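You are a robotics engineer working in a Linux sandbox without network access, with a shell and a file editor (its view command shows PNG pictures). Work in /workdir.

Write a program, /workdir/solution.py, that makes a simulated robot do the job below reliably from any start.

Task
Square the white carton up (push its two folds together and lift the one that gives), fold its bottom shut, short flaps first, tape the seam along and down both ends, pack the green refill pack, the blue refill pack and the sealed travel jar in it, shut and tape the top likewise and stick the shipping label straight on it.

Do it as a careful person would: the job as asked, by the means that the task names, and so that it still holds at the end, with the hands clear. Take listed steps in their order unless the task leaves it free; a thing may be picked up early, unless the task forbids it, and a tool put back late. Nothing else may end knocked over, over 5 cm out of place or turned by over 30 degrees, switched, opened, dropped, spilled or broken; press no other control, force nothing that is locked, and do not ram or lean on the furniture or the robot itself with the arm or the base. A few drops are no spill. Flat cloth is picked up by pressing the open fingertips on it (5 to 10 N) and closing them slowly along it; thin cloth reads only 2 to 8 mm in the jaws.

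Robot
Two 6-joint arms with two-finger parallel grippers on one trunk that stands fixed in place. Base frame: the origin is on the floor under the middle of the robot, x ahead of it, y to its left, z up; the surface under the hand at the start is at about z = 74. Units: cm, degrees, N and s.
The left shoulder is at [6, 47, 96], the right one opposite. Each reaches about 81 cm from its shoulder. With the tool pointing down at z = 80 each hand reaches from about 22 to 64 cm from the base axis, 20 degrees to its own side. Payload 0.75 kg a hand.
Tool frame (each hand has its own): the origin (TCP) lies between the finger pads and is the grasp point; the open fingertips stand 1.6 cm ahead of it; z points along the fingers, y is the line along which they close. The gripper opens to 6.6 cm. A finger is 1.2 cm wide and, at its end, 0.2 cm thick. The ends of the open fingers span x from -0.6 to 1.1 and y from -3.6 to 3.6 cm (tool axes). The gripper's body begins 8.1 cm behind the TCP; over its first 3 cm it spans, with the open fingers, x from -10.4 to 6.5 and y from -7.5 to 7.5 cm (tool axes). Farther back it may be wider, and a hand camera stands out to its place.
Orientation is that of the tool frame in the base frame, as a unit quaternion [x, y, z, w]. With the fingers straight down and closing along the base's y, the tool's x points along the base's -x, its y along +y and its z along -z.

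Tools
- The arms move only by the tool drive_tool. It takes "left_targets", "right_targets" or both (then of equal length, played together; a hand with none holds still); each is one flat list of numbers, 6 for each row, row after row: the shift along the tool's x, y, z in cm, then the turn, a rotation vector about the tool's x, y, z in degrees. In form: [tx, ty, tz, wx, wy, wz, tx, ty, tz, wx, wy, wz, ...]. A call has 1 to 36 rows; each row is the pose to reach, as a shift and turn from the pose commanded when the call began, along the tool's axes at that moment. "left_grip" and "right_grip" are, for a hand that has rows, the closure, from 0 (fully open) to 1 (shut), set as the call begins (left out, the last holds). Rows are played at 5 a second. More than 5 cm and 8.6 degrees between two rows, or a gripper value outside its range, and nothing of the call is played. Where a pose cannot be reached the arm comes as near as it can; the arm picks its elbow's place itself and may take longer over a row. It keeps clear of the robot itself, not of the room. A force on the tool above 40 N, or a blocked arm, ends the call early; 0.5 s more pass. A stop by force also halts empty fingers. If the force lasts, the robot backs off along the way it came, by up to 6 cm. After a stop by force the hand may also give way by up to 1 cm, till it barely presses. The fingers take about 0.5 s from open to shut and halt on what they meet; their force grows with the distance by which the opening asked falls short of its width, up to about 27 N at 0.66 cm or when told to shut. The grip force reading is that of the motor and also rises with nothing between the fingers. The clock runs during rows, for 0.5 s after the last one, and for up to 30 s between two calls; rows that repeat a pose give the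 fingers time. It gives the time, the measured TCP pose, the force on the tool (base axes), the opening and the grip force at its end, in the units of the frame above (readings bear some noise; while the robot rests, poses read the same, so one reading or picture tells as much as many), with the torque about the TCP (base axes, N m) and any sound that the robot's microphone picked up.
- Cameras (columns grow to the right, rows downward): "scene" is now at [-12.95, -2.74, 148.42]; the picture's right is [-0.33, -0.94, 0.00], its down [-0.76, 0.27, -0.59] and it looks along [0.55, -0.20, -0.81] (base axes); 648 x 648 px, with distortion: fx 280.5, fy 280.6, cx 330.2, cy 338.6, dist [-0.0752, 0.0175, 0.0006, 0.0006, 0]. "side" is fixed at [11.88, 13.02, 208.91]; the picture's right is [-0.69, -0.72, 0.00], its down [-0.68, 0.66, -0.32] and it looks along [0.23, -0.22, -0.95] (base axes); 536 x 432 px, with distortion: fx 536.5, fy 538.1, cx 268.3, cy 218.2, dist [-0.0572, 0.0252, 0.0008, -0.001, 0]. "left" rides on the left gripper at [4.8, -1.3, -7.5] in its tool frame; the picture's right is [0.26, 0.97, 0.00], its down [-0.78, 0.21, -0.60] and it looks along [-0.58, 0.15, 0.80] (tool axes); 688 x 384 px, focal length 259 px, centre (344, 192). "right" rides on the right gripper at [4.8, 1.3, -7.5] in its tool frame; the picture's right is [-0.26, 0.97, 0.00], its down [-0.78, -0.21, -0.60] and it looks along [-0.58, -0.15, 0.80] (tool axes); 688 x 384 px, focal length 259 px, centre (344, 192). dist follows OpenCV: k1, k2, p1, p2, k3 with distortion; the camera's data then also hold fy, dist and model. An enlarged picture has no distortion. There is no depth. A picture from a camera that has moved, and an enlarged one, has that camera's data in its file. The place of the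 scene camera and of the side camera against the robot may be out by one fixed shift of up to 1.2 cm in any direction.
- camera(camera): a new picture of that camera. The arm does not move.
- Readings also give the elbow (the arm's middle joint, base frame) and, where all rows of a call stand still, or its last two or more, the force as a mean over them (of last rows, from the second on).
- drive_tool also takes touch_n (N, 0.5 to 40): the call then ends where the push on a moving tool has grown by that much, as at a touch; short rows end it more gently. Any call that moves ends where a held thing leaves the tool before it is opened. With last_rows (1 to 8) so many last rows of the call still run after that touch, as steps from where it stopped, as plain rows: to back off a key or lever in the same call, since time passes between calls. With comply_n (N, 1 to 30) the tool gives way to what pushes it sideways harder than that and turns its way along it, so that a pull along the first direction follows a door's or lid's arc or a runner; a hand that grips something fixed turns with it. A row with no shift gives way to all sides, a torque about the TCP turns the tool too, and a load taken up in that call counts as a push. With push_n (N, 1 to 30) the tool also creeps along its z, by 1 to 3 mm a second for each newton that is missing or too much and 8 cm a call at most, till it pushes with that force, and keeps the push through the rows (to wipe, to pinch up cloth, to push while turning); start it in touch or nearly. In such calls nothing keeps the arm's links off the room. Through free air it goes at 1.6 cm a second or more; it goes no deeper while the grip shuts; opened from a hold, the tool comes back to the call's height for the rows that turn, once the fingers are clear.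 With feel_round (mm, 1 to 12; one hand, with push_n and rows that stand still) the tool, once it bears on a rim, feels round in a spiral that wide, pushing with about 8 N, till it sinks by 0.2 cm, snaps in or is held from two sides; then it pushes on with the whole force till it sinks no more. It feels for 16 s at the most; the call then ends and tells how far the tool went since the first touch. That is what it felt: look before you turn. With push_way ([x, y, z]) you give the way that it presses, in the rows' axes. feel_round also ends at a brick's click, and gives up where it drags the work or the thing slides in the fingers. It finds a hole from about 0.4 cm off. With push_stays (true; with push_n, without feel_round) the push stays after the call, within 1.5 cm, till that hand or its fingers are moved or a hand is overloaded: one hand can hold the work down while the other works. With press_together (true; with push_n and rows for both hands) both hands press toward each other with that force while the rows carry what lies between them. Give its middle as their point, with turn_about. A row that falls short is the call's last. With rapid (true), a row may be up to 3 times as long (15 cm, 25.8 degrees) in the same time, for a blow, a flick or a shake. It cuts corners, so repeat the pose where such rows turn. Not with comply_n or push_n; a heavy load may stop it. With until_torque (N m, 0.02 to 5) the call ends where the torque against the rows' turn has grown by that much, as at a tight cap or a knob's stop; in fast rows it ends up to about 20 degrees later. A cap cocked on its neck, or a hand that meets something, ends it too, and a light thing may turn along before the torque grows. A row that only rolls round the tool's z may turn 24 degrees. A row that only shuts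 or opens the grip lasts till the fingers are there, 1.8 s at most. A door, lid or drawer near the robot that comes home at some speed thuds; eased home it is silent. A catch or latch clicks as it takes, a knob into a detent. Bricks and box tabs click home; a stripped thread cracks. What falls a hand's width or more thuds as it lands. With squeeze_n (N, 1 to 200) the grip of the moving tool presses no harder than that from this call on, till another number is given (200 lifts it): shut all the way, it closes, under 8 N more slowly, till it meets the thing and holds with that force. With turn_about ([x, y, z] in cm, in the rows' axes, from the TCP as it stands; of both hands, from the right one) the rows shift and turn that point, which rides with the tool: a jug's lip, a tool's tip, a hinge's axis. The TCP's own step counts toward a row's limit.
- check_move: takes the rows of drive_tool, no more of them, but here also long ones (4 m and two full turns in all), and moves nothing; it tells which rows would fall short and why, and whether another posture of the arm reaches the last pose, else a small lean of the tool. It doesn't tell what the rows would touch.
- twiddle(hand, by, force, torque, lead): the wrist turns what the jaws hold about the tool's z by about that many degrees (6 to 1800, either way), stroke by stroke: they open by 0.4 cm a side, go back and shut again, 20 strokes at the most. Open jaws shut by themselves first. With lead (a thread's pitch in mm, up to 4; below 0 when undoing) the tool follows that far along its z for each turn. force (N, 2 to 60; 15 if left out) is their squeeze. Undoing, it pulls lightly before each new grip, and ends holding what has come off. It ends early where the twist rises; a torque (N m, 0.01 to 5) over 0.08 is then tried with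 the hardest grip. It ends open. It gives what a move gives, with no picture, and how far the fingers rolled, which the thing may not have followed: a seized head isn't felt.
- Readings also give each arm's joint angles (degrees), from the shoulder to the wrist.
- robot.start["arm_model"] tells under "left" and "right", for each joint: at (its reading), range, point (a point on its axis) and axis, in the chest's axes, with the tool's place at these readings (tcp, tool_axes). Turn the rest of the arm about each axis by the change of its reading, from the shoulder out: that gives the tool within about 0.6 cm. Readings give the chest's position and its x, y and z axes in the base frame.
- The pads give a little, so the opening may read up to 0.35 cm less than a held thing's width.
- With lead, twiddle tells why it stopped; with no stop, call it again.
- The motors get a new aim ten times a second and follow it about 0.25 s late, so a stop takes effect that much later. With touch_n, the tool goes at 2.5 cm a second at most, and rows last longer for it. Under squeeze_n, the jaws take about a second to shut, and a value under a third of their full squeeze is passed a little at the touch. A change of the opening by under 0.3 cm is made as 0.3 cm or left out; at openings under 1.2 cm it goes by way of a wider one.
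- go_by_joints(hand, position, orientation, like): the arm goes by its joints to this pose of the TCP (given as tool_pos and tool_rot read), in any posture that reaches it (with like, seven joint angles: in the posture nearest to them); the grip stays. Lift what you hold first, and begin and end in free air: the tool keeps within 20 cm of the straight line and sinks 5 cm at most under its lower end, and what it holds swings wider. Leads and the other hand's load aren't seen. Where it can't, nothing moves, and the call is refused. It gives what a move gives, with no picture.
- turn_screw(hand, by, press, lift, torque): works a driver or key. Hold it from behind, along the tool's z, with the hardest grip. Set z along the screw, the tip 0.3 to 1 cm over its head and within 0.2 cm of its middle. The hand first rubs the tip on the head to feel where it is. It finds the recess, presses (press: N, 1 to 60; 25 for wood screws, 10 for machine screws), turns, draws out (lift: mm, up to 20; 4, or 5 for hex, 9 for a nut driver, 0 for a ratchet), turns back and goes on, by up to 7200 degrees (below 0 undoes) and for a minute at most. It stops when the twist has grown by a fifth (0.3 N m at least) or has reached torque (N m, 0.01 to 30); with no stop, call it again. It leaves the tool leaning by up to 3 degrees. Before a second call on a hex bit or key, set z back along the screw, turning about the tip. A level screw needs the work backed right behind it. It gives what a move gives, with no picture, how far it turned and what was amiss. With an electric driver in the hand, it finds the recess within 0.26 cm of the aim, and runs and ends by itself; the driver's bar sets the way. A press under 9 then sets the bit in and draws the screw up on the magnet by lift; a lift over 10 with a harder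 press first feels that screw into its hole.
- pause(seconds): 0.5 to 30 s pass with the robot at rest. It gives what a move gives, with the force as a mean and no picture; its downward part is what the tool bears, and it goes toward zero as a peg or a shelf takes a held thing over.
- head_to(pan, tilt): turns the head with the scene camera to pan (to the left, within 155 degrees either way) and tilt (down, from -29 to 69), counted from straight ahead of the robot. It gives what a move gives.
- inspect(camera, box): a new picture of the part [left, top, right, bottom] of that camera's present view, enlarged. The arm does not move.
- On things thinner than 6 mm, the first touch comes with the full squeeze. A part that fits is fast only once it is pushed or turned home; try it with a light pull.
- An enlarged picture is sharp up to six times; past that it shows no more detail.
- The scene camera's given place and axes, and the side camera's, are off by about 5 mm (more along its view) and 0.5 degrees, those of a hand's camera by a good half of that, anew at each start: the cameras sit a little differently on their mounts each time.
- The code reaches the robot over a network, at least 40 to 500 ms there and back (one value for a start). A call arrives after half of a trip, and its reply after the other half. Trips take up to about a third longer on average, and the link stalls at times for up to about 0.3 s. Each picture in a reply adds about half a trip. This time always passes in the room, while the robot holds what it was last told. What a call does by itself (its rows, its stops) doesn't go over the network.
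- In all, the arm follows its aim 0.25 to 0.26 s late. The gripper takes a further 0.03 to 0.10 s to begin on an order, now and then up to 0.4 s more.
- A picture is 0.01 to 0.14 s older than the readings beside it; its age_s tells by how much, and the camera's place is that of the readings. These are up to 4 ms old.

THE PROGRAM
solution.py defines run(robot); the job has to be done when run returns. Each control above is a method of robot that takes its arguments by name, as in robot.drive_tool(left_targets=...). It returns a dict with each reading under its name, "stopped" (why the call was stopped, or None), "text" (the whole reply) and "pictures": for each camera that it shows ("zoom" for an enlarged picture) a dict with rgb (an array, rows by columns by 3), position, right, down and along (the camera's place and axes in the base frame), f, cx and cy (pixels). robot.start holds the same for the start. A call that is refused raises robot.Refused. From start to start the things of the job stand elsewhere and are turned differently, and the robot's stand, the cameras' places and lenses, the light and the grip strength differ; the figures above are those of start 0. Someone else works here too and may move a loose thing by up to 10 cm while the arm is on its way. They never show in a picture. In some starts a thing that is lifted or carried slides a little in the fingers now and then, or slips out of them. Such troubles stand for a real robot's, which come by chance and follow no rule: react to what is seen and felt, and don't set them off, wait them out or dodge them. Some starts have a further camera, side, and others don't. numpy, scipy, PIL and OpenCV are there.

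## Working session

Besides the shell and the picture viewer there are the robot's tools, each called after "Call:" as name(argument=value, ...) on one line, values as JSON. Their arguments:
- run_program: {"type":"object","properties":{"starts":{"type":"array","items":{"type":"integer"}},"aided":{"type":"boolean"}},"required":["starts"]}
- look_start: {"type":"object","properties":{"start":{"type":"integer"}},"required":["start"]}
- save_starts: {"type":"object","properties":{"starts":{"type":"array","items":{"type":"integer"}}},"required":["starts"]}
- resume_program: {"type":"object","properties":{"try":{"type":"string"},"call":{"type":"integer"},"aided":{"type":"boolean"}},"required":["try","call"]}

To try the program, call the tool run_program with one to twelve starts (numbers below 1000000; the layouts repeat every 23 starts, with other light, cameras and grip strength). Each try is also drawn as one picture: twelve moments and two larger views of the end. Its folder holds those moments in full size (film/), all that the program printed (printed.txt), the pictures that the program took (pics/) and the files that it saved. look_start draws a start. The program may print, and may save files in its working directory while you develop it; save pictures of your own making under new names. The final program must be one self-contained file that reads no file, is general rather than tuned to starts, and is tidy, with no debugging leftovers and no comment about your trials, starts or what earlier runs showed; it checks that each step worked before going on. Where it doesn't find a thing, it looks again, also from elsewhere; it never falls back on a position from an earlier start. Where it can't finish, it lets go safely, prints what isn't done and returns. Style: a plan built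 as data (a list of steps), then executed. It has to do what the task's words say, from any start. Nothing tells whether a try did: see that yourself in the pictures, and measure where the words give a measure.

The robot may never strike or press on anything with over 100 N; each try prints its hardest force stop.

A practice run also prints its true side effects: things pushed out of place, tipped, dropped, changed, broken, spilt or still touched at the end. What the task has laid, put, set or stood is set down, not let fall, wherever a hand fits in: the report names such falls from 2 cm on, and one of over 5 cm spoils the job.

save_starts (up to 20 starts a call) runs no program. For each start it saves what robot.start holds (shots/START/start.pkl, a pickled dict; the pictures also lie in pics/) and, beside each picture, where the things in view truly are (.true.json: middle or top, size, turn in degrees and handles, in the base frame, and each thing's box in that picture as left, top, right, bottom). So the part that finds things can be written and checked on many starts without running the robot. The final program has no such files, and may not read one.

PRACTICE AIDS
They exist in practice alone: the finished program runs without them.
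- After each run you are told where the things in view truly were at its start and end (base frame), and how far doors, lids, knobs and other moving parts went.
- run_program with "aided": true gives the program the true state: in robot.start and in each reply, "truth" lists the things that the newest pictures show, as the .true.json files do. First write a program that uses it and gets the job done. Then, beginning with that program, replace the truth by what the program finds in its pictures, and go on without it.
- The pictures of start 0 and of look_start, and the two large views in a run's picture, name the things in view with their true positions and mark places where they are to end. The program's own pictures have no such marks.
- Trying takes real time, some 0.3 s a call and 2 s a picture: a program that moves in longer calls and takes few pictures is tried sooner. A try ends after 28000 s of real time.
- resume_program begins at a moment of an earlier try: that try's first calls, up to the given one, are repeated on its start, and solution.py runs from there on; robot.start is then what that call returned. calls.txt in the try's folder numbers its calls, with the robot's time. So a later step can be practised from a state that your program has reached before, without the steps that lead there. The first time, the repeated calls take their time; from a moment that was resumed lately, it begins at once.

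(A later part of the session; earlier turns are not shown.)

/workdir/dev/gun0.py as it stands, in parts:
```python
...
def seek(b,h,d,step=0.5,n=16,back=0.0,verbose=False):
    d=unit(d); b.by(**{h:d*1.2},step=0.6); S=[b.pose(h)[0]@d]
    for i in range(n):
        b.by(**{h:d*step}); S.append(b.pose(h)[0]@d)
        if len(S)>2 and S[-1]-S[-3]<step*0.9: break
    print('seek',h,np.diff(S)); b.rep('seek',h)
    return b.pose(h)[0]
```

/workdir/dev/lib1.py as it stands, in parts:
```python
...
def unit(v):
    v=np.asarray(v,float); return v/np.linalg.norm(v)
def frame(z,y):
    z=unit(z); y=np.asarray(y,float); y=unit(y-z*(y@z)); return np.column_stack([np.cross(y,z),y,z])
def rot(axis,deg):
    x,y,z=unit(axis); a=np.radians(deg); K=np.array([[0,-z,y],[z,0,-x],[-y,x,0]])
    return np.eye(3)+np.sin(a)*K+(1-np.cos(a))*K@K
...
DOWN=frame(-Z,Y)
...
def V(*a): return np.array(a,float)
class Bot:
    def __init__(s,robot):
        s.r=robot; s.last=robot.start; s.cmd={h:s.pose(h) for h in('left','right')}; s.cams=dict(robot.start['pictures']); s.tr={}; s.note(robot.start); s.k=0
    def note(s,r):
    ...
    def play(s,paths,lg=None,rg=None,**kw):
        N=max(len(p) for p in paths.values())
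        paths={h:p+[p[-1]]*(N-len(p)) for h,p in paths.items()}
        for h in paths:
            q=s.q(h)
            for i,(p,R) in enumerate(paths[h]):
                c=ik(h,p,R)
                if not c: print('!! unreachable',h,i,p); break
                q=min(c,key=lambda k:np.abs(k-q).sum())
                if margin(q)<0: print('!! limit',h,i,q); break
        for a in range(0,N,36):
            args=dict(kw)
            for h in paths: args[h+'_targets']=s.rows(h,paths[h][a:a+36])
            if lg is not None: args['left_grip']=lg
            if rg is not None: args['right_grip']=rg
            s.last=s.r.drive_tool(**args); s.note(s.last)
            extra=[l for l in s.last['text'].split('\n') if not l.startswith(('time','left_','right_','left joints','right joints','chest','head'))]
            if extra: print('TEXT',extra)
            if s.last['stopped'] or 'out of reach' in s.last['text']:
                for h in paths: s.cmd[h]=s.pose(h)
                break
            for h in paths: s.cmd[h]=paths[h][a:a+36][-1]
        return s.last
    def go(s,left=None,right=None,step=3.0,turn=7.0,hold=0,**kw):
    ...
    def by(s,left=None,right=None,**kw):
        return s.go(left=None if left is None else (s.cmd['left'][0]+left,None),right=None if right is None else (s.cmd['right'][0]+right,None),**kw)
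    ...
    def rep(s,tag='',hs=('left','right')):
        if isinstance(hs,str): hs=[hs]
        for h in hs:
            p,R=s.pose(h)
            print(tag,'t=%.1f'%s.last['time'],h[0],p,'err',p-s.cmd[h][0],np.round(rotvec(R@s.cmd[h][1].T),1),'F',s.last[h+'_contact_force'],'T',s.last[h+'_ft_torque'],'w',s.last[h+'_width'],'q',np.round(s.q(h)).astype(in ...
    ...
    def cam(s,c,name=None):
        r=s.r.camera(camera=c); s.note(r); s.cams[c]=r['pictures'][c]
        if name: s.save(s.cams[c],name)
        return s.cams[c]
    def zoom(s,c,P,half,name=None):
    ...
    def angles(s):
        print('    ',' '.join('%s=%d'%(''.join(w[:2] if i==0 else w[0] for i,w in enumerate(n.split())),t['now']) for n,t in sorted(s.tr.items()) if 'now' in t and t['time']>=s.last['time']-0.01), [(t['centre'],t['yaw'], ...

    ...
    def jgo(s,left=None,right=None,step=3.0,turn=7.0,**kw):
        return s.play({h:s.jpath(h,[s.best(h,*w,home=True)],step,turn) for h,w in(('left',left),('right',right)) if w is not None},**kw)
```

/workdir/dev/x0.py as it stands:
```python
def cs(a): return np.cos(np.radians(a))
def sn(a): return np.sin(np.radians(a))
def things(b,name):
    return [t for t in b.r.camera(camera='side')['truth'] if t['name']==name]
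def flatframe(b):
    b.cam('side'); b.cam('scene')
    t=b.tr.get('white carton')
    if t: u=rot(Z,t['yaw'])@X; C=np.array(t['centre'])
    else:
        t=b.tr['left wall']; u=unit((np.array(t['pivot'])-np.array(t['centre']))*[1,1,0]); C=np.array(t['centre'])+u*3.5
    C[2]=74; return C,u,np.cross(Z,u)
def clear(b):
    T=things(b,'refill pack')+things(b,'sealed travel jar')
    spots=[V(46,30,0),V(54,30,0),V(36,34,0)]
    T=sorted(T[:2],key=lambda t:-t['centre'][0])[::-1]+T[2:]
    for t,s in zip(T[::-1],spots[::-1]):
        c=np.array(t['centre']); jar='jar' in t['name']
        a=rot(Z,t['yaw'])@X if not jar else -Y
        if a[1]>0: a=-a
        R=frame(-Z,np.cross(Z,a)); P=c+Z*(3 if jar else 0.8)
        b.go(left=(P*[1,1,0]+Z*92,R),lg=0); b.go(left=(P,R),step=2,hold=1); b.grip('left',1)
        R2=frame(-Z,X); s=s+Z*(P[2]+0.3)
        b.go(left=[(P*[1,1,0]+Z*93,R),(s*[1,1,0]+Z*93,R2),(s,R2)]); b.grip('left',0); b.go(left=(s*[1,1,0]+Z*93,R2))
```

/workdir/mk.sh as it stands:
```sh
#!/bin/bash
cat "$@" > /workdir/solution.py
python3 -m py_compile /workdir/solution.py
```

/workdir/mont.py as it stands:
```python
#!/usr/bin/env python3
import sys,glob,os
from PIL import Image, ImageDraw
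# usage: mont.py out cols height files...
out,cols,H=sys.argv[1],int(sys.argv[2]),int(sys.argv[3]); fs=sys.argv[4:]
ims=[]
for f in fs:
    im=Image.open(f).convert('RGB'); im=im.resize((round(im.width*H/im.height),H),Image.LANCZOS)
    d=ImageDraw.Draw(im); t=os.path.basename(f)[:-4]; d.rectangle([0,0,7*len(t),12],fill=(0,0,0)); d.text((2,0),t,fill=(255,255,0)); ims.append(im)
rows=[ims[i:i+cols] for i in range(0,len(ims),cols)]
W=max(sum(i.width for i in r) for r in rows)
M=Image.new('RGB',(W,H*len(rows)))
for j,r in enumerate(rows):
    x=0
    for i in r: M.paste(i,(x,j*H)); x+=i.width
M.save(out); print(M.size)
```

View /workdir/tmp/m.png

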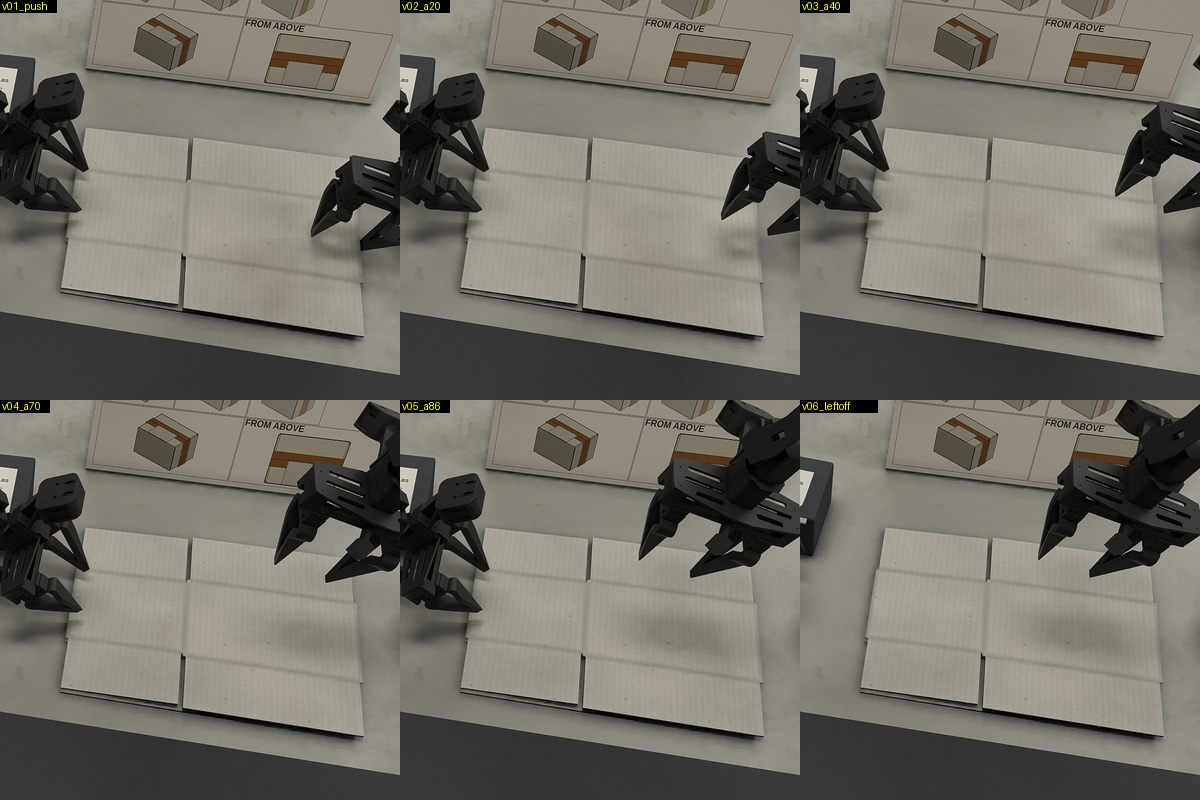

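```bash
cd /workdir && sed -i "s/if not l.startswith(('time',/if not l.startswith(('stops so far','time',/" dev/lib1.py && ./mk.sh dev/lib1.py dev/gun0.py dev/x0.py dev/e7.py
```

```text
(no output)
```

Call:
run_program(starts=[16], aided=true)

```text
start 16: the program ran to its end; ended at 108 s after 67 calls; force stops 0; side effects: none; picture: runs/017_start16/film.png
truly, at the start (base frame, cm): white carton middle [40.5, -11.3, 74.2], turned -81.0 degrees; refill pack middle [32.1, 13.5, 76.0], turned -77.0 degrees; white carton inside top [35.1, -12.2, 81.8], turned -81.0 degrees; refill pack middle [44.0, 13.0, 76.0], turned -51.0 degrees; sealed travel jar middle [36.9, 30.3, 79.1], turned 163.0 degrees; shipping label middle [58.4, 15.1, 81.5], turned -108.0 degrees; white carton left bottom flap middle [30.6, -9.3, 74.8], turned to 0.0 degrees (shut 90.0, open 0.0); white carton front bottom flap middle [30.7, -12.8, 74.2], turned to 0.0 degrees (shut 90.0, open 0.0); white carton left wall middle [40.0, -7.8, 74.8], turned to 2.0 degrees (shut 90.0, open 0.0); white carton back bottom flap middle [33.0, -27.6, 75.1], turned to 0.0 degrees (shut 90.0, open 0.0); white carton back wall middle [42.8, -26.1, 75.1], turned to 178.0 degrees (shut 90.0, open 0.0); white carton left top flap middle [49.3, -6.4, 74.8], turned to 0.0 degrees (shut 90.0, open 0.0); white carton front top flap middle [50.3, -9.8, 74.2], turned to 0.0 degrees (shut 90.0, open 0.0); white carton back top flap middle [52.6, -24.6, 75.1], turned to 0.0 degrees (shut 90.0, open 0.0)
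truly, at the end (base frame, cm): white carton middle [41.3, -9.5, 74.2], turned -79.0 degrees; refill pack middle [46.2, 30.3, 76.0], turned -90.0 degrees; white carton inside top [35.9, -10.5, 81.9], turned -79.0 degrees; refill pack middle [54.0, 30.2, 76.0], turned -90.0 degrees; sealed travel jar middle [38.9, 35.2, 79.1], turned 164.0 degrees; shipping label middle [58.4, 15.1, 81.5], turned -108.0 degrees; white carton back wall middle [44.0, -24.3, 75.1], turned to 178.0 degrees (shut 90.0, open 0.0); white carton back bottom flap middle [34.3, -26.1, 75.1], turned to 0.4 degrees (shut 90.0, open 0.0); white carton left wall middle [40.6, -6.1, 74.8], turned to 2.0 degrees (shut 90.0, open 0.0); white carton back top flap middle [53.8, -22.5, 75.1], turned to 0.4 degrees (shut 90.0, open 0.0); white carton left bottom flap middle [31.3, -7.8, 74.8], turned to 0.1 degrees (shut 90.0, open 0.0); white carton left top flap middle [50.0, -4.3, 74.8], turned to 0.1 degrees (shut 90.0, open 0.0); white carton front bottom flap middle [31.6, -11.4, 74.2], turned to -0.0 degrees (shut 90.0, open 0.0); label feeder middle [60.9, 14.3, 77.7], turned -108.0 degrees; white carton front top flap middle [51.0, -7.7, 74.2], turned to 0.0 degrees (shut 90.0, open 0.0); blue tape gun middle [47.5, -49.7, 76.9], turned 25.0 degrees
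truly, parts that move: white carton left bottom flap turns from 90 (shut) to 0 (open) degrees: 0 at the start, 0 to 0.1 on the way, 0.1 at the end; white carton front bottom flap turns from 90 (shut) to 0 (open) degrees: 0 at the start, 0 to 0 on the way, -0 at the end; white carton left wall turns from 90 (shut) to 0 (open) degrees: 2 at the start, 2 to 2 on the way, 2 at the end; white carton back bottom flap turns from 90 (shut) to 0 (open) degrees: 0 at the start, 0 to 0.4 on the way, 0.4 at the end; white carton back wall turns from 90 (shut) to 0 (open) degrees: 178 at the start, 178 to 178 on the way, 178 at the end; white carton left top flap turns from 90 (shut) to 0 (open) degrees: 0 at the start, 0 to 0.1 on the way, 0.1 at the end; white carton front top flap turns from 90 (shut) to 0 (open) degrees: 0 at the start, 0 to 0 on the way, 0 at the end; white carton back top flap turns from 90 (shut) to 0 (open) degrees: 0 at the start, 0 to 0.4 on the way, 0.4 at the end
[40.4, -11.0, 75.2], -82.0, 6)]
arc t=69.4 l [38.81  0.78 76.3 ] err [0.18 0.3  0.18] [ 0.2 -0.  -0. ] F [-7.3, 13.0, 9.5] T [0.02, 0.3, -0.32] w 6.61 q [  46   45   98  103   27 -130]
arc t=69.4 r [ 44.21 -32.91  84.44] err [ 0.76 -3.   -0.9 ] [-0.7  0.7 -3.4] F [1.9, -12.4, -4.7] T [-0.16, -0.11, -0.12] w 6.61 q [ 12  21 107  22  53  -7]
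     babf=0 batf=0 baw=178 frbf=0 frtf=0 lebf=0 letf=0 lew=2 ribf=0 [([40.6, -10.8, 76.5], -82.0, 12)]
TEXT ['stopped in row 11 (right hand): the arm was blocked (hand on something outside); the commanded pose is now the measured one']
arc t=72.7 l [38.97  0.95 76.28] err [0.34 0.47 0.16] [0.3 0.2 0.2] F [-0.8, 0.3, 0.1] T [-0.07, 0.0, 0.07] w 6.58 q [  45   45   98  103   27 -129]
arc t=72.7 r [ 45.34 -31.58  87.82] err [0. 0. 0.] [0. 0. 0.] F [5.2, -0.1, 2.6] T [-0.1, 0.22, 0.1] w 6.61 q [ 14  18 103  19  57   0]
     babf=0 batf=0 baw=178 frbf=0 frtf=0 lebf=0 letf=0 lew=2 ribf=0 [([41.0, -10.2, 77.4], -80.0, 17)]
TEXT ['stopped in row 13 (right hand): the arm was blocked (hand on something outside); the commanded pose is now the measured one']
arc t=76.5 l [39.3   1.35 76.28] err [0.67 0.87 0.16] [0.2 0.1 0.2] F [-0.9, 0.4, 1.0] T [0.08, -0.09, 0.13] w 6.58 q [  45   45   98  102   27 -129]
arc t=76.5 r [ 45.78 -31.05  88.42] err [0. 0. 0.] [0. 0. 0.] F [5.3, 0.6, 1.0] T [-0.08, 0.17, 0.11] w 6.61 q [ 15  18 101  17  57   4]
     babf=0 batf=0 baw=178 frbf=0 frtf=0 lebf=0 letf=0 lew=2 ribf=0 [([41.4, -9.8, 77.6], -79.0, 18)]
     babf=0 batf=0 baw=178 frbf=0 frtf=0 lebf=0 letf=0 lew=2 ribf=0 [([41.3, -9.5, 74.2], -79.0, 0)]
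arc t=85.3 r [ 40.84 -15.42  88.09] err [-0.27 -0.29 -0.02] [-0.5  0.2  0.1] F [-8.9, -6.5, 1.5] T [-0.03, 0.19, 0.02] w 6.61 q [36 24 94 19 56 16]
     babf=0 batf=0 baw=178 frbf=0 frtf=0 lebf=0 letf=0 lew=2 [([41.3, -9.5, 74.2], -79.0, 0)]
arc t=88.2 r [ 40.19 -10.96  85.92] err [-0.2  -0.37 -0.05] [-0.7  0.2  0.1] F [-8.5, -7.6, 2.1] T [-0.07, 0.27, 0.04] w 6.61 q [41 30 89 19 54 22]
     babf=0 batf=0 baw=178 frbf=0 frtf=0 lebf=0 letf=0 lew=2 [([41.3, -9.5, 74.2], -79.0, 0)]
arc t=90.4 r [39.9  -9.05 84.27] err [-0.18 -0.38 -0.06] [-0.7  0.2  0.1] F [-8.7, -9.1, 1.8] T [-0.08, 0.21, 0.03] w 6.61 q [43 33 86 18 53 23]
     babf=0 batf=0 baw=178 frbf=0 frtf=0 lebf=0 letf=0 lew=2 [([41.3, -9.5, 74.2], -79.0, 0)]
     babf=0 batf=0 baw=178 frbf=0 frtf=0 lebf=0 letf=0 lew=2 [([41.3, -9.5, 74.2], -79.0, 0)]
     babf=0 batf=0 baw=178 frbf=0 frtf=0 lebf=0 letf=0 lew=2 [([41.3, -9.5, 74.2], -79.0, 0)]
```

```bash
cd /workdir && head -16 runs/017_start16/printed.txt | cut -c1-200; sed -n 25,52p runs/017_start16/calls.txt | tr '\n' ';'; python3 mont.py tmp/m.png 2 500 runs/017_start16/v0[1-4]*.png
```

```text
[ 40.5 -11.3  74. ] [ 0.16 -0.99  0.  ] [ 0.99  0.16 -0.  ]
seek left [0.37 0.06]
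seek t=56.7 l [38.53  2.67 76.12] err [ 0.26 -0.08  0.79] [-0.7  0.4  0.7] F [-8.2, 12.1, 15.9] T [0.3, 0.34, -0.2] w 6.61 q [  44   44  102  109   29 -136]
seek right [0.53 0.46 0.34 0.03]
seek t=61.3 r [ 44.71 -35.99  76.81] err [0.24 0.35 0.97] [ 0.9 -0.3 -0.7] F [-6.7, -2.2, 21.6] T [-0.71, 0.47, 0.11] w 6.5 q [  7  31 109  28  44 -23]
1.0915398245015382 0.26855349249042604
push t=63.6 l [38.66  0.8  76.31] err [0.03 0.32 0.19] [ 0.1  0.1 -0.1] F [-10.1, 15.2, 8.4] T [-0.23, 0.32, -0.35] w 6.61 q [  46   45   98  104   27 -130]
push t=63.6 r [ 44.4  -33.91  76.86] err [ 0.48 -1.02  0.05] [ 0.4 -0.1 -1.4] F [3.4, -6.8, 1.3] T [0.01, 0.31, 0.03] w 6.61 q [ 10  31 109  28  43 -19]
     babf=0 batf=0 baw=178 frbf=0 frtf=0 lebf=0 letf=0 lew=2 [([40.5, -10.9, 74.2], -81.0, 0)]
arc t=66.5 l [38.74  0.75 76.32] err [0.11 0.27 0.2 ] [ 0.2  0.1 -0. ] F [-8.0, 12.5, 8.1] T [-0.08, 0.27, -0.34] w 6.61 q [  46   45   98  104   27 -130]
arc t=66.5 r [ 43.81 -33.8   80.37] err [-0.03 -1.39 -1.  ] [ 0.   1.2 -1.8] F [1.4, -5.8, -7.2] T [-0.02, -0.2, -0.15] w 6.61 q [ 10  26 109  25  48 -14]
     babf=0 batf=0 baw=178 frbf=0 frtf=0 lebf=0 letf=0 lew=2 ribf=0 [([40.4, -11.0, 75.2], -82.0, 6)]
arc t=69.4 l [38.81  0.78 76.3 ] err [0.18 0.3  0.18] [ 0.2 -0.  -0. ] F [-7.3, 13.0, 9.5] T [0.02, 0.3, -0.32] w 6.61 q [  46   45   98  103   27 -130]
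arc t=69.4 r [ 44.21 -32.91  84.44] err [ 0.76 -3.   -0.9 ] [-0.7  0.7 -3.4] F [1.9, -12.4, -4.7] T [-0.16, -0.11, -0.12] w 6.61 q [ 12  21 107  22  53  -7]
     babf=0 batf=0 baw=178 frbf=0 frtf=0 lebf=0 letf=0 lew=2 ribf=0 [([40.6, -10.8, 76.5], -82.0, 12)]
TEXT ['stopped in row 11 (right hand): the arm was blocked (hand on something outside); the commanded pose is now the measured one']
25 53.8 s drive_tool;26 55.0 s drive_tool;27 55.9 s drive_tool;28 56.7 s drive_tool;29 58.0 s drive_tool;30 58.9 s drive_tool;31 59.7 s drive_tool;32 60.5 s drive_tool;33 61.3 s drive_tool;34 63.6 s drive_tool;35 63.7 s inspect;36 64.2 s camera;37 66.5 s drive_tool;38 66.6 s inspect;39 67.1 s camera;40 69.4 s drive_tool;41 69.5 s inspect;42 70.0 s camera;43 72.7 s drive_tool;44 72.9 s inspect;45 73.3 s camera;46 76.5 s drive_tool;47 76.7 s inspect;48 77.2 s camera;49 78.9 s drive_tool;50 79.0 s inspect;51 79.6 s camera;52 85.3 s drive_tool;(1000, 1000)
```

View /workdir/tmp/m.png

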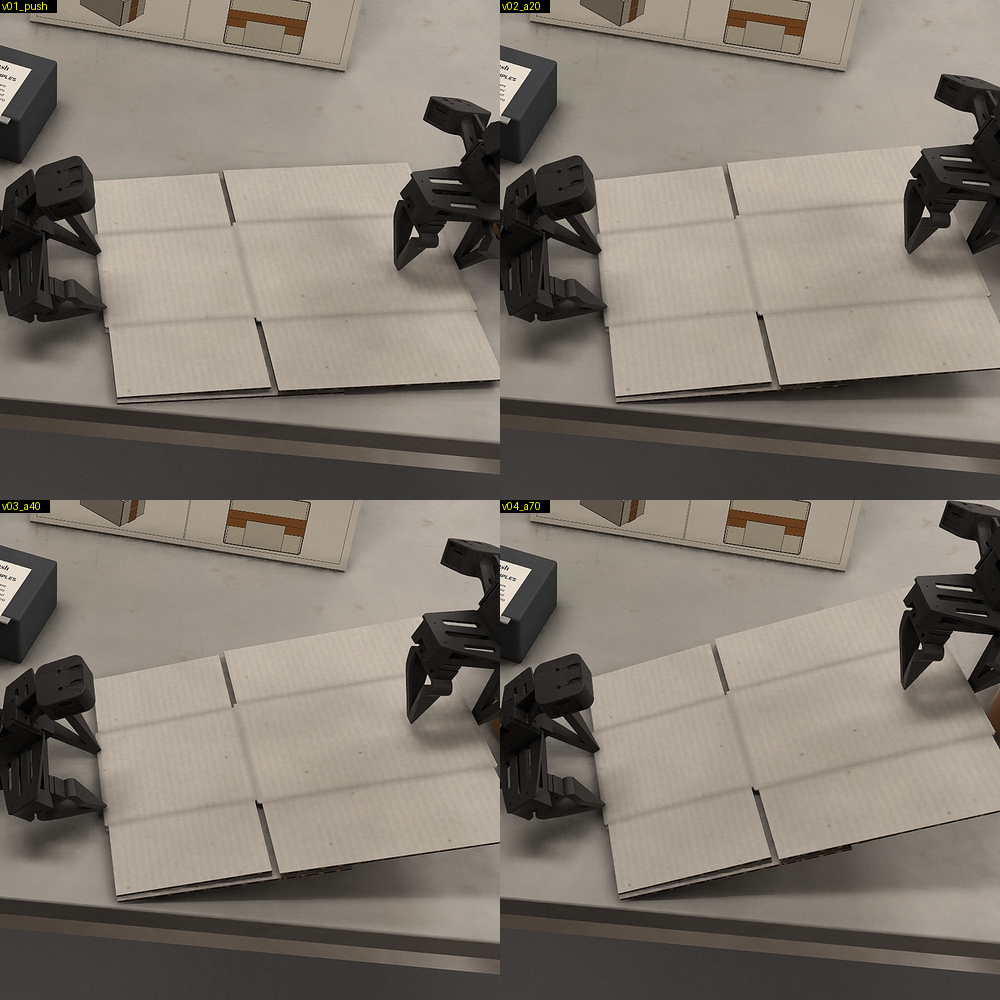

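```bash
cd /workdir && cat >> dev/lib1.py <<'E'
    def mark(s,name,**v):
        import pickle
        pickle.dump(dict(n=s.r.n,cmd=s.cmd,tr=s.tr,v=v),open('mark_%s.pkl'%name,'wb')); print('MARK',name,s.r.n)
class Count:
    def __init__(s,r,n=0): s._r=r; s.n=n; s.start=r.start; s.Refused=r.Refused
    def __getattr__(s,k):
        f=getattr(s._r,k)
        def g(**kw):
            s.n+=1; return f(**kw)
        return g
def bot(robot):
    import pickle,base64
    st=pickle.loads(base64.b64decode(RESUME)) if 'RESUME' in globals() else None
    b=Bot(Count(robot,st['n'] if st else 0)); b.v={}
    if st: b.cmd=st['cmd']; b.tr=st['tr']; b.v=st['v']
    return b
E
sed -i "s/s.cams=dict(robot.start\['pictures'\])/s.cams=dict(robot.start.get('pictures') or {})/" dev/lib1.py
cat > res.sh <<'E'
#!/bin/bash
# res.sh run mark : embed a saved state
python3 - "$1" "$2" <<'P'
import sys,base64,pickle,glob
f=glob.glob('/workdir/runs/%s*/mark_%s.pkl'%(sys.argv[1],sys.argv[2]))[0]; d=open(f,'rb').read()
open('/workdir/solution.py','a').write('\nRESUME=%r\n'%base64.b64encode(d).decode()); print(f.split('/')[-2],'call',pickle.loads(d)['n'])
P
E
chmod +x res.sh
cat > dev/e8.py <<'E'
def run(robot):
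    b=bot(robot)
    C=V(40.5,-11.3,74); u=rot(Z,-81)@X; v=np.cross(Z,u); zl=1.09; zr=0.27
    def lh(tip,tilt):
        z=-Z*cs(tilt)+u*sn(tilt); return np.array(tip)-1.6*z,frame(z,v)
    def rh(tip,t):
        z=-Z*cs(t)-u*sn(t); y=-u*cs(t)+Z*sn(t); return np.array(tip)+3.3*y-1.6*z,frame(z,y)
    def look(n):
        b.zoom('scene',C+u*3+Z*6,24,n); b.cam('side'); b.angles()
    def arc(th,r=14.6,down=0): return C+u*(10.3+r*cs(th))+Z*(r*sn(th)+zr-down)
    b.cam('scene')
    b.cmd={'left':lh(C-u*10.7+Z*zl,50),'right':rh(arc(40,down=40/70*1.5),18)}
    d=-u*cs(12)-Z*sn(12)
    for F in (14,17,20,24,28):
        R=b.cmd['right'][1]
        b.go(right=(None,None),hold=8,push_n=F,push_way=[float(x) for x in R.T@d]); b.rep('F%d'%F); b.cam('side'); b.angles()
        if b.tr['left wall']['now']>10: break
    look('end')
E
./mk.sh dev/lib1.py dev/gun0.py dev/x0.py dev/e8.py
```

```text
(no output)
```

Call:
resume_program(try="017_start16", call=42, aided=true)

```text
start 16: the program ran to its end; ended at 83 s after 13 calls; force stops 0; side effects: order box right is still touched; order box left is still touched; picture: runs/018_start16/film.png
truly, at the start (base frame, cm): white carton middle [40.5, -11.3, 74.2], turned -81.0 degrees; refill pack middle [32.1, 13.5, 76.0], turned -77.0 degrees; white carton inside top [35.1, -12.2, 81.8], turned -81.0 degrees; refill pack middle [44.0, 13.0, 76.0], turned -51.0 degrees; sealed travel jar middle [36.9, 30.3, 79.1], turned 163.0 degrees; shipping label middle [58.4, 15.1, 81.5], turned -108.0 degrees; white carton left bottom flap middle [30.6, -9.3, 74.8], turned to 0.0 degrees (shut 90.0, open 0.0); white carton front bottom flap middle [30.7, -12.8, 74.2], turned to 0.0 degrees (shut 90.0, open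 0.0); white carton left wall middle [40.0, -7.8, 74.8], turned to 2.0 degrees (shut 90.0, open 0.0); white carton back bottom flap middle [33.0, -27.6, 75.1], turned to 0.0 degrees (shut 90.0, open 0.0); white carton back wall middle [42.8, -26.1, 75.1], turned to 178.0 degrees (shut 90.0, open 0.0); white carton left top flap middle [49.3, -6.4, 74.8], turned to 0.0 degrees (shut 90.0, open 0.0); white carton front top flap middle [50.3, -9.8, 74.2], turned to 0.0 degrees (shut 90.0, open 0.0); white carton back top flap middle [52.6, -24.6, 75.1], turned to 0.0 degrees (shut 90.0, open 0.0)
truly, at the end (base frame, cm): white carton middle [41.5, -10.1, 76.3], turned -79.0 degrees; refill pack middle [46.2, 30.3, 76.0], turned -90.0 degrees; white carton inside top [35.9, -9.6, 83.9], turned -79.0 degrees; refill pack middle [54.0, 30.2, 76.0], turned -90.0 degrees; sealed travel jar middle [38.9, 35.2, 79.1], turned 164.0 degrees; shipping label middle [58.4, 15.1, 81.5], turned -108.0 degrees; white carton left wall middle [40.9, -6.6, 76.3], turned to 2.0 degrees (shut 90.0, open 0.0); white carton back wall middle [44.2, -24.3, 80.2], turned to 178.0 degrees (shut 90.0, open 0.0); white carton right bottom flap middle [35.5, -29.6, 80.3], turned to -0.0 degrees (shut 90.0, open 0.0); white carton left bottom flap middle [31.6, -8.3, 76.3], turned to 0.0 degrees (shut 90.0, open 0.0); white carton left top flap middle [50.2, -4.8, 76.3], turned to 0.0 degrees (shut 90.0, open 0.0); white carton back top flap middle [53.9, -22.5, 80.2], turned to 0.0 degrees (shut 90.0, open 0.0); white carton back bottom flap middle [34.5, -26.2, 80.2], turned to 0.0 degrees (shut 90.0, open 0.0); white carton front bottom flap middle [31.8, -11.9, 76.3], turned to 0.0 degrees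 (shut 90.0, open 0.0); white carton front top flap middle [51.3, -8.3, 76.3], turned to -0.0 degrees (shut 90.0, open 0.0); blue tape gun middle [47.5, -49.7, 76.9], turned 25.0 degrees
truly, parts that move: white carton left bottom flap turns from 90 (shut) to 0 (open) degrees: 0 at the start, 0 to 0 on the way, 0 at the end; white carton front bottom flap turns from 90 (shut) to 0 (open) degrees: 0 at the start, 0 to 0 on the way, 0 at the end; white carton left wall turns from 90 (shut) to 0 (open) degrees: 2 at the start, 2 to 2 on the way, 2 at the end; white carton back bottom flap turns from 90 (shut) to 0 (open) degrees: 0 at the start, 0 to 0 on the way, 0 at the end; white carton back wall turns from 90 (shut) to 0 (open) degrees: 178 at the start, 178 to 178 on the way, 178 at the end; white carton left top flap turns from 90 (shut) to 0 (open) degrees: 0 at the start, 0 to 0 on the way, 0 at the end; white carton front top flap turns from 90 (shut) to 0 (open) degrees: 0 at the start, 0 to 0 on the way, -0 at the end; white carton back top flap turns from 90 (shut) to 0 (open) degrees: 0 at the start, 0 to 0 on the way, 0 at the end
F14 t=72.7 l [38.9   0.84 76.29] err [0.27 0.36 0.17] [ 0.2 -0.1  0.1] F [-7.7, 13.7, 10.4] T [0.1, 0.34, -0.32] w 6.61 q [  46   45   98  103   27 -130]
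F14 t=72.7 r [ 44.52 -32.74  84.67] err [ 1.07 -2.83 -0.67] [-1.   0.2 -4.1] F [0.7, -17.0, 0.4] T [-0.23, 0.4, 0.1] w 6.61 q [ 12  21 107  22  53  -6]
     babf=0 batf=0 baw=178 frbf=0 frtf=0 lebf=0 letf=0 lew=2 [([40.7, -10.7, 76.5], -81.0, 12)]
F17 t=75.3 l [38.95  0.87 76.27] err [0.32 0.39 0.15] [0.2 0.1 0.1] F [-6.2, 12.6, 10.3] T [0.19, 0.34, -0.45] w 6.61 q [  46   45   98  103   27 -130]
F17 t=75.3 r [ 44.84 -32.6   84.79] err [ 1.39 -2.69 -0.55] [-1.  -0.4 -4.6] F [1.1, -18.5, 2.7] T [-0.32, 0.41, 0.18] w 6.61 q [ 12  21 106  21  52  -5]
     babf=0 batf=0 baw=178 frbf=0 frtf=0 lebf=0 letf=0 lew=2 [([40.9, -10.6, 76.5], -81.0, 13)]
F20 t=78.0 l [39.04  0.93 76.3 ] err [0.41 0.45 0.18] [0.2 0.  0.2] F [-5.7, 14.7, 10.6] T [0.2, 0.37, -0.47] w 6.61 q [  45   45   98  103   27 -130]
F20 t=78.0 r [ 45.17 -32.44  84.9 ] err [ 1.72 -2.53 -0.44] [-1.1 -1.1 -5. ] F [-1.2, -21.8, 5.7] T [-0.35, 0.45, 0.22] w 6.61 q [ 13  21 106  21  52  -4]
     babf=0 batf=0 baw=178 frbf=0 frtf=0 lebf=0 letf=0 lew=2 [([41.0, -10.5, 76.6], -80.0, 13)]
TEXT ['stopped in row 3 (right hand): the arm was blocked (hand on something outside); the commanded pose is now the measured one']
F24 t=79.5 l [39.05  0.96 76.31] err [0.42 0.48 0.19] [0.1 0.5 0.4] F [-0.6, 1.2, 1.3] T [0.03, 0.12, 0.07] w 6.58 q [  45   45   98  103   27 -129]
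F24 t=79.5 r [ 45.31 -32.47  84.76] err [0. 0. 0.] [0. 0. 0.] F [0.3, -0.2, -0.8] T [0.07, -0.18, -0.13] w 6.61 q [ 13  21 106  21  52  -4]
     babf=0 batf=0 baw=178 frbf=0 frtf=0 lebf=0 letf=0 lew=2 [([41.1, -10.4, 76.6], -80.0, 13)]
F28 t=82.1 l [39.37  1.29 76.27] err [0.74 0.81 0.15] [0.3 0.4 0.7] F [-1.8, 6.7, 4.7] T [0.22, 0.16, 0.09] w 6.61 q [  45   45   98  103   27 -129]
F28 t=82.1 r [ 46.18 -32.2   83.92] err [ 0.87  0.27 -0.84] [-1.6 -0.9 -3.5] F [-5.3, -20.7, 4.5] T [-0.29, 0.49, 0.26] w 6.61 q [ 14  22 105  19  49   1]
     babf=0 batf=0 baw=178 frbf=0 frtf=0 lebf=0 letf=0 lew=2 [([41.5, -10.1, 76.3], -79.0, 11)]
     babf=0 batf=0 baw=178 frbf=0 frtf=0 lebf=0 letf=0 lew=2 ribf=0 [([41.5, -10.1, 76.3], -79.0, 11)]
```

```bash
cd /workdir && cat > dev/e9.py <<'E'
def run(robot):
    b=bot(robot)
    C=V(49.02,-15.38,74); u=unit([0.122,-0.9925,0]); v=np.cross(Z,u); zl=74.21; zr=73.52
    def hand(h,tip,tilt):
        s=1 if h=='left' else -1
        z=-Z*np.cos(np.radians(tilt))+s*u*np.sin(np.radians(tilt))
        R=frame(z,v*s); return np.array(tip)-1.6*z,R
    def look(n):
        b.zoom('scene',C+u*3+Z*6,24,n); b.cam('side'); b.angles()
    b.cam('scene')
    # now free at 38 deg, hands clear
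    b.go(right=(b.cmd['right'][0]+Z*6,None)); b.by(left=-u*10+Z*14)
    P=V(47.7,-28,74)
    b.go(right=(P+Z*16,DOWN),rg=1); look('above')
    for z in (9,7,5,3):
        b.go(right=(P+Z*(z+1.6),DOWN),step=0.7); b.rep('down','right'); b.cam('side'); b.angles()
        b.go(right=(P+Z*13,DOWN),step=1.5); b.cam('side'); b.angles()
    look('end')
E
./mk.sh dev/lib1.py dev/gun0.py dev/x0.py dev/e9.py
```

```text
(no output)
```

Call:
resume_program(try="014_start8", call=43, aided=true)

```text
start 8: the program ran to its end; ended at 90 s after 24 calls; force stops 0; side effects: none; picture: runs/019_start8/film.png
truly, at the start (base frame, cm): refill pack middle [28.0, 1.1, 76.0], turned -72.0 degrees; white carton inside top [43.6, -16.0, 81.8], turned -83.0 degrees; refill pack middle [37.4, 7.6, 76.0], turned -89.0 degrees; sealed travel jar middle [37.5, 25.2, 79.1], turned -176.0 degrees; shipping label middle [47.3, 14.7, 81.5], turned -108.0 degrees; label feeder middle [49.8, 13.9, 77.7], turned -108.0 degrees; white carton left bottom flap middle [39.2, -13.0, 74.8], turned to 0.0 degrees (shut 90.0, open 0.0); white carton front bottom flap middle [39.2, -16.6, 74.2], turned to 0.0 degrees (shut 90.0, open 0.0); white carton left wall middle [48.6, -11.9, 74.8], turned to 2.0 degrees (shut 90.0, open 0.0); white carton back bottom flap middle [41.0, -31.5, 75.1], turned to 0.0 degrees (shut 90.0, open 0.0)
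truly, at the end (base frame, cm): white carton middle [47.7, -15.4, 74.2], turned -91.0 degrees; refill pack middle [28.0, 1.1, 76.0], turned -72.0 degrees; white carton inside top [42.2, -15.3, 81.8], turned -91.0 degrees; refill pack middle [37.4, 7.6, 76.0], turned -89.0 degrees; sealed travel jar middle [37.5, 25.2, 79.1], turned -176.0 degrees; shipping label middle [47.2, 15.1, 81.5], turned -110.0 degrees; white carton back wall middle [47.3, -29.7, 79.1], turned to 162.4 degrees (shut 90.0, open 0.0); white carton back top flap middle [57.2, -30.0, 79.1], turned to 0.0 degrees (shut 90.0, open 0.0); white carton back bottom flap middle [37.4, -29.5, 79.1], turned to 0.0 degrees (shut 90.0, open 0.0); white carton right bottom flap middle [37.7, -33.4, 76.4], turned to -0.0 degrees (shut 90.0, open 0.0); label feeder middle [49.6, 14.2, 77.7], turned -110.0 degrees; white carton left wall middle [47.8, -11.5, 76.8], turned to 17.6 degrees (shut 90.0, open 0.0); white carton front top flap middle [57.6, -15.7, 74.2], turned to 0.2 degrees (shut 90.0, open 0.0); white carton front bottom flap middle [37.8, -15.2, 74.2], turned to 0.6 degrees (shut 90.0, open 0.0); white carton left top flap middle [57.3, -11.8, 76.8], turned to 0.0 degrees (shut 90.0, open 0.0); white carton left bottom flap middle [38.3, -11.3, 76.8], turned to 0.0 degrees (shut 90.0, open 0.0)
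truly, parts that move: white carton left bottom flap turns from 90 (shut) to 0 (open) degrees: 0 at the start, 0 to 0 on the way, 0 at the end; white carton front bottom flap turns from 90 (shut) to 0 (open) degrees: 0 at the start, 0 to 0.6 on the way, 0.6 at the end; white carton left wall turns from 90 (shut) to 0 (open) degrees: 2 at the start, 2 to 87.4 on the way, 17.6 at the end; white carton back bottom flap turns from 90 (shut) to 0 (open) degrees: 0 at the start, 0 to 0 on the way, 0 at the end; white carton back wall turns from 90 (shut) to 0 (open) degrees: 178 at the start, 92.6 to 178 on the way, 162.4 at the end; white carton back top flap turns from 90 (shut) to 0 (open) degrees: 0 at the start, 0 to 0 on the way, 0 at the end; white carton left top flap turns from 90 (shut) to 0 (open) degrees: 0 at the start, 0 to 0 on the way, 0 at the end; white carton front top flap turns from 90 (shut) to 0 (open) degrees: 0 at the start, 0 to 0.2 on the way, 0.2 at the end
     babf=0 batf=0 baw=141 frbf=0 frtf=0 lebf=0 letf=0 lew=38 ribf=0 [([47.7, -16.5, 74.2], -91.0, 0)]
down t=72.5 r [ 48.07 -28.22  85.49] err [ 0.37 -0.22  0.89] [-0.1 -1.1 -0.3] F [3.3, 0.4, 4.0] T [-0.08, 0.31, -0.04] w 0.0 q [24 28 90 -1 61 25]
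     babf=0 batf=0 baw=141 frbf=0 frtf=0 lebf=0 letf=0 lew=38 ribf=0 [([47.7, -16.5, 74.2], -91.0, 0)]
     babf=0 batf=0 baw=141 frbf=0 frtf=0 lebf=0 letf=0 lew=38 ribf=0 [([47.7, -16.5, 74.2], -91.0, 0)]
down t=76.4 r [ 48.12 -28.21  83.53] err [ 0.42 -0.21  0.93] [-0.1 -1.3 -0.2] F [2.2, 0.6, 4.3] T [-0.12, 0.3, -0.01] w 0.0 q [24 30 91 -1 58 25]
     babf=0 batf=0 baw=149 frbf=0 frtf=0 lebf=0 letf=0 lew=30 ribf=0 [([47.7, -16.0, 74.2], -91.0, 0)]
     babf=0 batf=0 baw=149 frbf=0 frtf=0 lebf=0 letf=0 lew=30 ribf=0 [([47.7, -16.0, 74.2], -91.0, 0)]
down t=81.2 r [ 48.18 -28.2   81.53] err [ 0.48 -0.2   0.93] [-0.1 -1.1 -0.2] F [1.7, 0.2, 3.9] T [-0.07, 0.26, -0.02] w 0.0 q [24 32 92 -1 55 25]
     babf=0 batf=0 baw=157 frbf=0 frtf=0 lebf=0 letf=0 lew=22 ribf=0 [([47.7, -15.6, 74.2], -91.0, 0)]
     babf=0 batf=0 baw=156 frbf=0 frtf=0 lebf=0 letf=0 lew=23 ribf=0 [([47.7, -15.6, 74.2], -91.0, 0)]
down t=86.9 r [ 48.15 -28.17  79.39] err [ 0.45 -0.17  0.79] [-0.2 -1.1 -0.2] F [0.5, -0.2, 3.6] T [-0.11, 0.28, -0.01] w 0.0 q [24 34 92 -1 52 25]
     babf=0 batf=0 baw=166 frbf=0 frtf=0 lebf=0 letf=0 lew=13 ribf=0 [([47.7, -15.4, 74.2], -91.0, 0)]
     babf=0 batf=0 baw=162 frbf=0 frtf=0 lebf=0 letf=0 lew=17 ribf=0 [([47.7, -15.4, 74.2], -91.0, 0)]
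     babf=0 batf=0 baw=162 frbf=0 frtf=0 lebf=0 letf=0 lew=17 ribf=0 [([47.7, -15.4, 74.2], -91.0, 0)]
```

```bash
cd /workdir && sed -n 15,25p runs/017_start16/calls.txt | tr '\n' ';'; cat > dev/e10.py <<'E'
def run(robot):
    b=bot(robot)
    def pose(h,tip,tilt,mode,u):
        v=np.cross(Z,u); s=1 if h=='left' else -1
        z=-Z*cs(tilt)+s*u*sn(tilt)
        R=frame(z,v*s) if mode=='v' else frame(z,np.cross(z,-v))
        return np.array(tip)-1.6*z,R
    def ang(tag):
        b.cam('side'); t=b.tr['left wall']; c=b.tr['white carton']
        print(tag,t['now'],c['centre'],c['yaw'],c['tilt'],'Fr',b.last['right_contact_force'],'err',b.pose('right')[0]-b.cmd['right'][0]); return t['now']
    for name,(tl,ml,gl,dl),(tr,mr,gr,dr) in VARS:
        C,u,v=flatframe(b)
        L=lambda p:pose('left',p,tl,ml,u); Rr=lambda p:pose('right',p,tr,mr,u)
        b.jgo(left=L(C-u*13+Z*12),right=Rr(C+u*28+Z*12),lg=gl,rg=gr)
        b.go(left=L(C-u*13+Z*3),right=Rr(C+u*28+Z*3),step=2)
        seek(b,'left',-Z); seek(b,'right',-Z)
        zl=b.pose('left')[0][2]-L(V(0,0,0))[0][2]-74; zr=b.pose('right')[0][2]-Rr(V(0,0,0))[0][2]-74
        print(name,zl,zr)
        b.go(left=L(C-u*11+Z*(zl+dl)),right=Rr(C+u*25+Z*(zr+dr)),step=0.5); ang('touch')
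        b.zoom('scene',C-u*11,5,name+'l'); b.zoom('scene',C+u*26,5,name+'r')
        a=0
        for d,z in ((24,0),(23,0),(23,3),(22.5,6),(21.5,8)):
            b.go(right=Rr(C+u*d+Z*(zr+dr+z)),step=0.7); a=ang('%s %.1f %.1f'%(name,d,z))
            if a>4 or b.last['stopped']: break
        b.zoom('scene',C+u*5,22,name)
        if a>4: break
        b.go(right=[Rr(C+u*25+Z*(zr+dr+0.5)),Rr(C+u*29+Z*1.5)],step=1); b.by(left=Z*10-u*2,right=Z*10)
VARS=[('C',(45,'p',1,0),(45,'p',1,0)),('B',(45,'p',1,0),(45,'p',1,1.0)),('A',(25,'v',0,0),(20,'v',0,0))]
E
./mk.sh dev/lib1.py dev/gun0.py dev/x0.py dev/e10.py
```

```text
15 31.9 s drive_tool;16 34.5 s drive_tool;17 37.0 s drive_tool;18 38.8 s drive_tool;19 43.5 s drive_tool;20 46.1 s drive_tool;21 48.0 s drive_tool;22 48.1 s camera;23 48.3 s camera;24 52.0 s drive_tool;25 53.8 s drive_tool;
```

Call:
resume_program(try="017_start16", call=23, aided=true)

```text
start 16: the program ran to its end; ended at 150 s after 103 calls; force stops 3, the hardest at 40 N; side effects: none; picture: runs/020_start16/film.png
truly, at the start (base frame, cm): white carton middle [40.5, -11.3, 74.2], turned -81.0 degrees; refill pack middle [32.1, 13.5, 76.0], turned -77.0 degrees; white carton inside top [35.1, -12.2, 81.8], turned -81.0 degrees; refill pack middle [44.0, 13.0, 76.0], turned -51.0 degrees; sealed travel jar middle [36.9, 30.3, 79.1], turned 163.0 degrees; shipping label middle [58.4, 15.1, 81.5], turned -108.0 degrees; white carton left bottom flap middle [30.6, -9.3, 74.8], turned to 0.0 degrees (shut 90.0, open 0.0); white carton front bottom flap middle [30.7, -12.8, 74.2], turned to 0.0 degrees (shut 90.0, open 0.0); white carton left wall middle [40.0, -7.8, 74.8], turned to 2.0 degrees (shut 90.0, open 0.0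); white carton back bottom flap middle [33.0, -27.6, 75.1], turned to 0.0 degrees (shut 90.0, open 0.0); white carton back wall middle [42.8, -26.1, 75.1], turned to 178.0 degrees (shut 90.0, open 0.0); white carton left top flap middle [49.3, -6.4, 74.8], turned to 0.0 degrees (shut 90.0, open 0.0); white carton front top flap middle [50.3, -9.8, 74.2], turned to 0.0 degrees (shut 90.0, open 0.0); white carton back top flap middle [52.6, -24.6, 75.1], turned to 0.0 degrees (shut 90.0, open 0.0)
truly, at the end (base frame, cm): white carton middle [39.2, -8.0, 74.2], turned -80.0 degrees; refill pack middle [46.2, 30.3, 76.0], turned -90.0 degrees; white carton inside top [33.8, -9.0, 81.8], turned -80.0 degrees; refill pack middle [54.0, 30.2, 76.0], turned -90.0 degrees; sealed travel jar middle [38.9, 35.2, 79.1], turned 164.0 degrees; shipping label middle [58.4, 15.1, 81.5], turned -108.0 degrees; blue tape gun middle [50.8, -48.7, 76.9], turned 31.0 degrees; white carton left wall middle [38.6, -4.5, 74.8], turned to 2.0 degrees (shut 90.0, open 0.0); white carton left top flap middle [47.9, -2.9, 74.8], turned to 0.0 degrees (shut 90.0, open 0.0); white carton left bottom flap middle [29.2, -6.2, 74.8], turned to 0.0 degrees (shut 90.0, open 0.0); white carton right wall middle [42.4, -26.2, 74.4], turned to 2.0 degrees (shut 90.0, open 0.0); white carton front top flap middle [48.9, -6.3, 74.2], turned to 0.0 degrees (shut 90.0, open 0.0); white carton front bottom flap middle [29.4, -9.7, 74.2], turned to 0.0 degrees (shut 90.0, open 0.0); white carton right bottom flap middle [33.1, -27.9, 74.4], turned to -0.0 degrees (shut 90.0, open 0.0); white carton back wall middle [41.8, -22.8, 75.1], turned to 178.0 degrees (shut 90.0, open 0.0); white carton right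 top flap middle [51.8, -24.6, 74.4], turned to -0.0 degrees (shut 90.0, open 0.0)
truly, parts that move: white carton left bottom flap turns from 90 (shut) to 0 (open) degrees: 0 at the start, 0 to 0 on the way, 0 at the end; white carton front bottom flap turns from 90 (shut) to 0 (open) degrees: 0 at the start, 0 to 0 on the way, 0 at the end; white carton left wall turns from 90 (shut) to 0 (open) degrees: 2 at the start, 2 to 2 on the way, 2 at the end; white carton back bottom flap turns from 90 (shut) to 0 (open) degrees: 0 at the start, 0 to 0 on the way, 0 at the end; white carton back wall turns from 90 (shut) to 0 (open) degrees: 178 at the start, 178 to 178 on the way, 178 at the end; white carton left top flap turns from 90 (shut) to 0 (open) degrees: 0 at the start, 0 to 0 on the way, 0 at the end; white carton front top flap turns from 90 (shut) to 0 (open) degrees: 0 at the start, 0 to 0 on the way, 0 at the end; white carton back top flap turns from 90 (shut) to 0 (open) degrees: 0 at the start, 0 to 0 on the way, 0 at the end
5, -11.3, 74.2] -81.0 0 Fr [8.7, -0.1, -7.0] err [-0.12 -0.07 -0.6 ]
C 22.5 6.0 2.0 [40.5, -11.3, 74.2] -81.0 0 Fr [7.3, 0.3, -6.3] err [-0.21 -0.16 -0.65]
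C 21.5 8.0 2.0 [40.5, -11.3, 74.2] -81.0 0 Fr [5.2, -0.3, -5.7] err [-0.27 -0.18 -0.68]
TEXT ['stopped in row 15 (right hand): the force on the tool passed its limit at 40 N (the readings are from after the stop); the commanded pose is now the measured one']
seek left [0.57 0.5  0.53 0.49 0.51 0.44 0.02 0.01]
seek t=92.4 l [39.24  2.46 75.46] err [ 0.95 -0.2   2.53] [-1.2 -1.4  0.2] F [-11.3, 15.4, 20.7] T [0.11, 0.1, -0.1] w 0.0 q [ 45  44  99  99  25 -37]
TEXT ['stopped in row 1 (right hand): the force on the tool passed its limit at 40 N (the readings are from after the stop); the commanded pose is now the measured one']
seek right [-0.05  0.  ]
seek t=95.6 r [ 45.75 -39.79  78.82] err [0.05 0.01 0.5 ] [ 0.1 -0.1 -0. ] F [-5.7, 0.8, 10.2] T [-0.16, -0.1, 0.02] w 0.0 q [-10  38 103  49  65 -52]
B 0.32862915010151994 3.6886291501015194
touch 2.0 [40.5, -11.3, 74.2] -81.0 0 Fr [9.5, -1.5, -7.7] err [-0.05 -0.22 -0.71]
B 24.0 0.0 2.0 [40.5, -11.3, 74.2] -81.0 0 Fr [10.4, -0.6, -6.9] err [-0.01 -0.2  -0.64]
B 23.0 0.0 2.0 [40.5, -11.3, 74.2] -81.0 0 Fr [11.4, -1.4, -6.7] err [-0.07 -0.23 -0.58]
B 23.0 3.0 2.0 [40.5, -11.3, 74.2] -81.0 0 Fr [8.7, 0.1, -7.1] err [ 0.1  -0.22 -0.67]
B 22.5 6.0 2.0 [40.5, -11.3, 74.2] -81.0 0 Fr [7.2, -0.3, -6.7] err [-0.02 -0.21 -0.76]
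B 21.5 8.0 2.0 [40.5, -11.3, 74.2] -81.0 0 Fr [5.0, -0.6, -5.8] err [-0.08 -0.18 -0.8 ]
seek left [0.53 0.53 0.53 0.51 0.55 0.46 0.54 0.55 0.29 0.02]
seek t=127.5 l [39.43  2.05 75.9 ] err [ 1.07 -0.16  3.65] [-1.3 -1.7 -0.1] F [-10.8, 15.7, 17.9] T [0.28, 0.68, -0.43] w 6.61 q [ 49  44  86  27  29 -54]
seek right [0.53 0.52 0.4  0.07 0.01]
seek t=132.8 r [ 45.27 -39.46  76.17] err [0.3  0.04 1.37] [ 0.  -0.8  0.2] F [-12.5, -3.0, 31.0] T [-0.64, 0.87, 0.43] w 6.61 q [   1   32  108   28   45 -120]
A 0.42990754074135396 0.6664918067425418
touch 2.0 [39.9, -9.7, 74.2] -81.0 0 Fr [4.6, 0.1, 0.4] err [ 0.19 -0.08  0.08]
A 24.0 0.0 2.0 [39.6, -9.2, 74.2] -80.0 0 Fr [3.0, -1.0, 3.2] err [ 0.23 -0.46  0.04]
A 23.0 0.0 2.0 [39.6, -9.2, 74.2] -80.0 0 Fr [6.1, -6.0, 5.6] err [ 0.42 -1.47  0.03]
A 23.0 3.0 2.0 [39.2, -8.0, 74.2] -80.0 0 Fr [7.8, 1.5, -8.2] err [-0.05 -0.22 -0.76]
A 22.5 6.0 2.0 [39.2, -8.0, 74.2] -80.0 0 Fr [-1.3, -1.1, -7.2] err [-0.42 -0.28 -0.94]
A 21.5 8.0 2.0 [39.2, -8.0, 74.2] -80.0 0 Fr [-0.2, -0.2, -6.7] err [-0.33 -0.24 -0.93]
```

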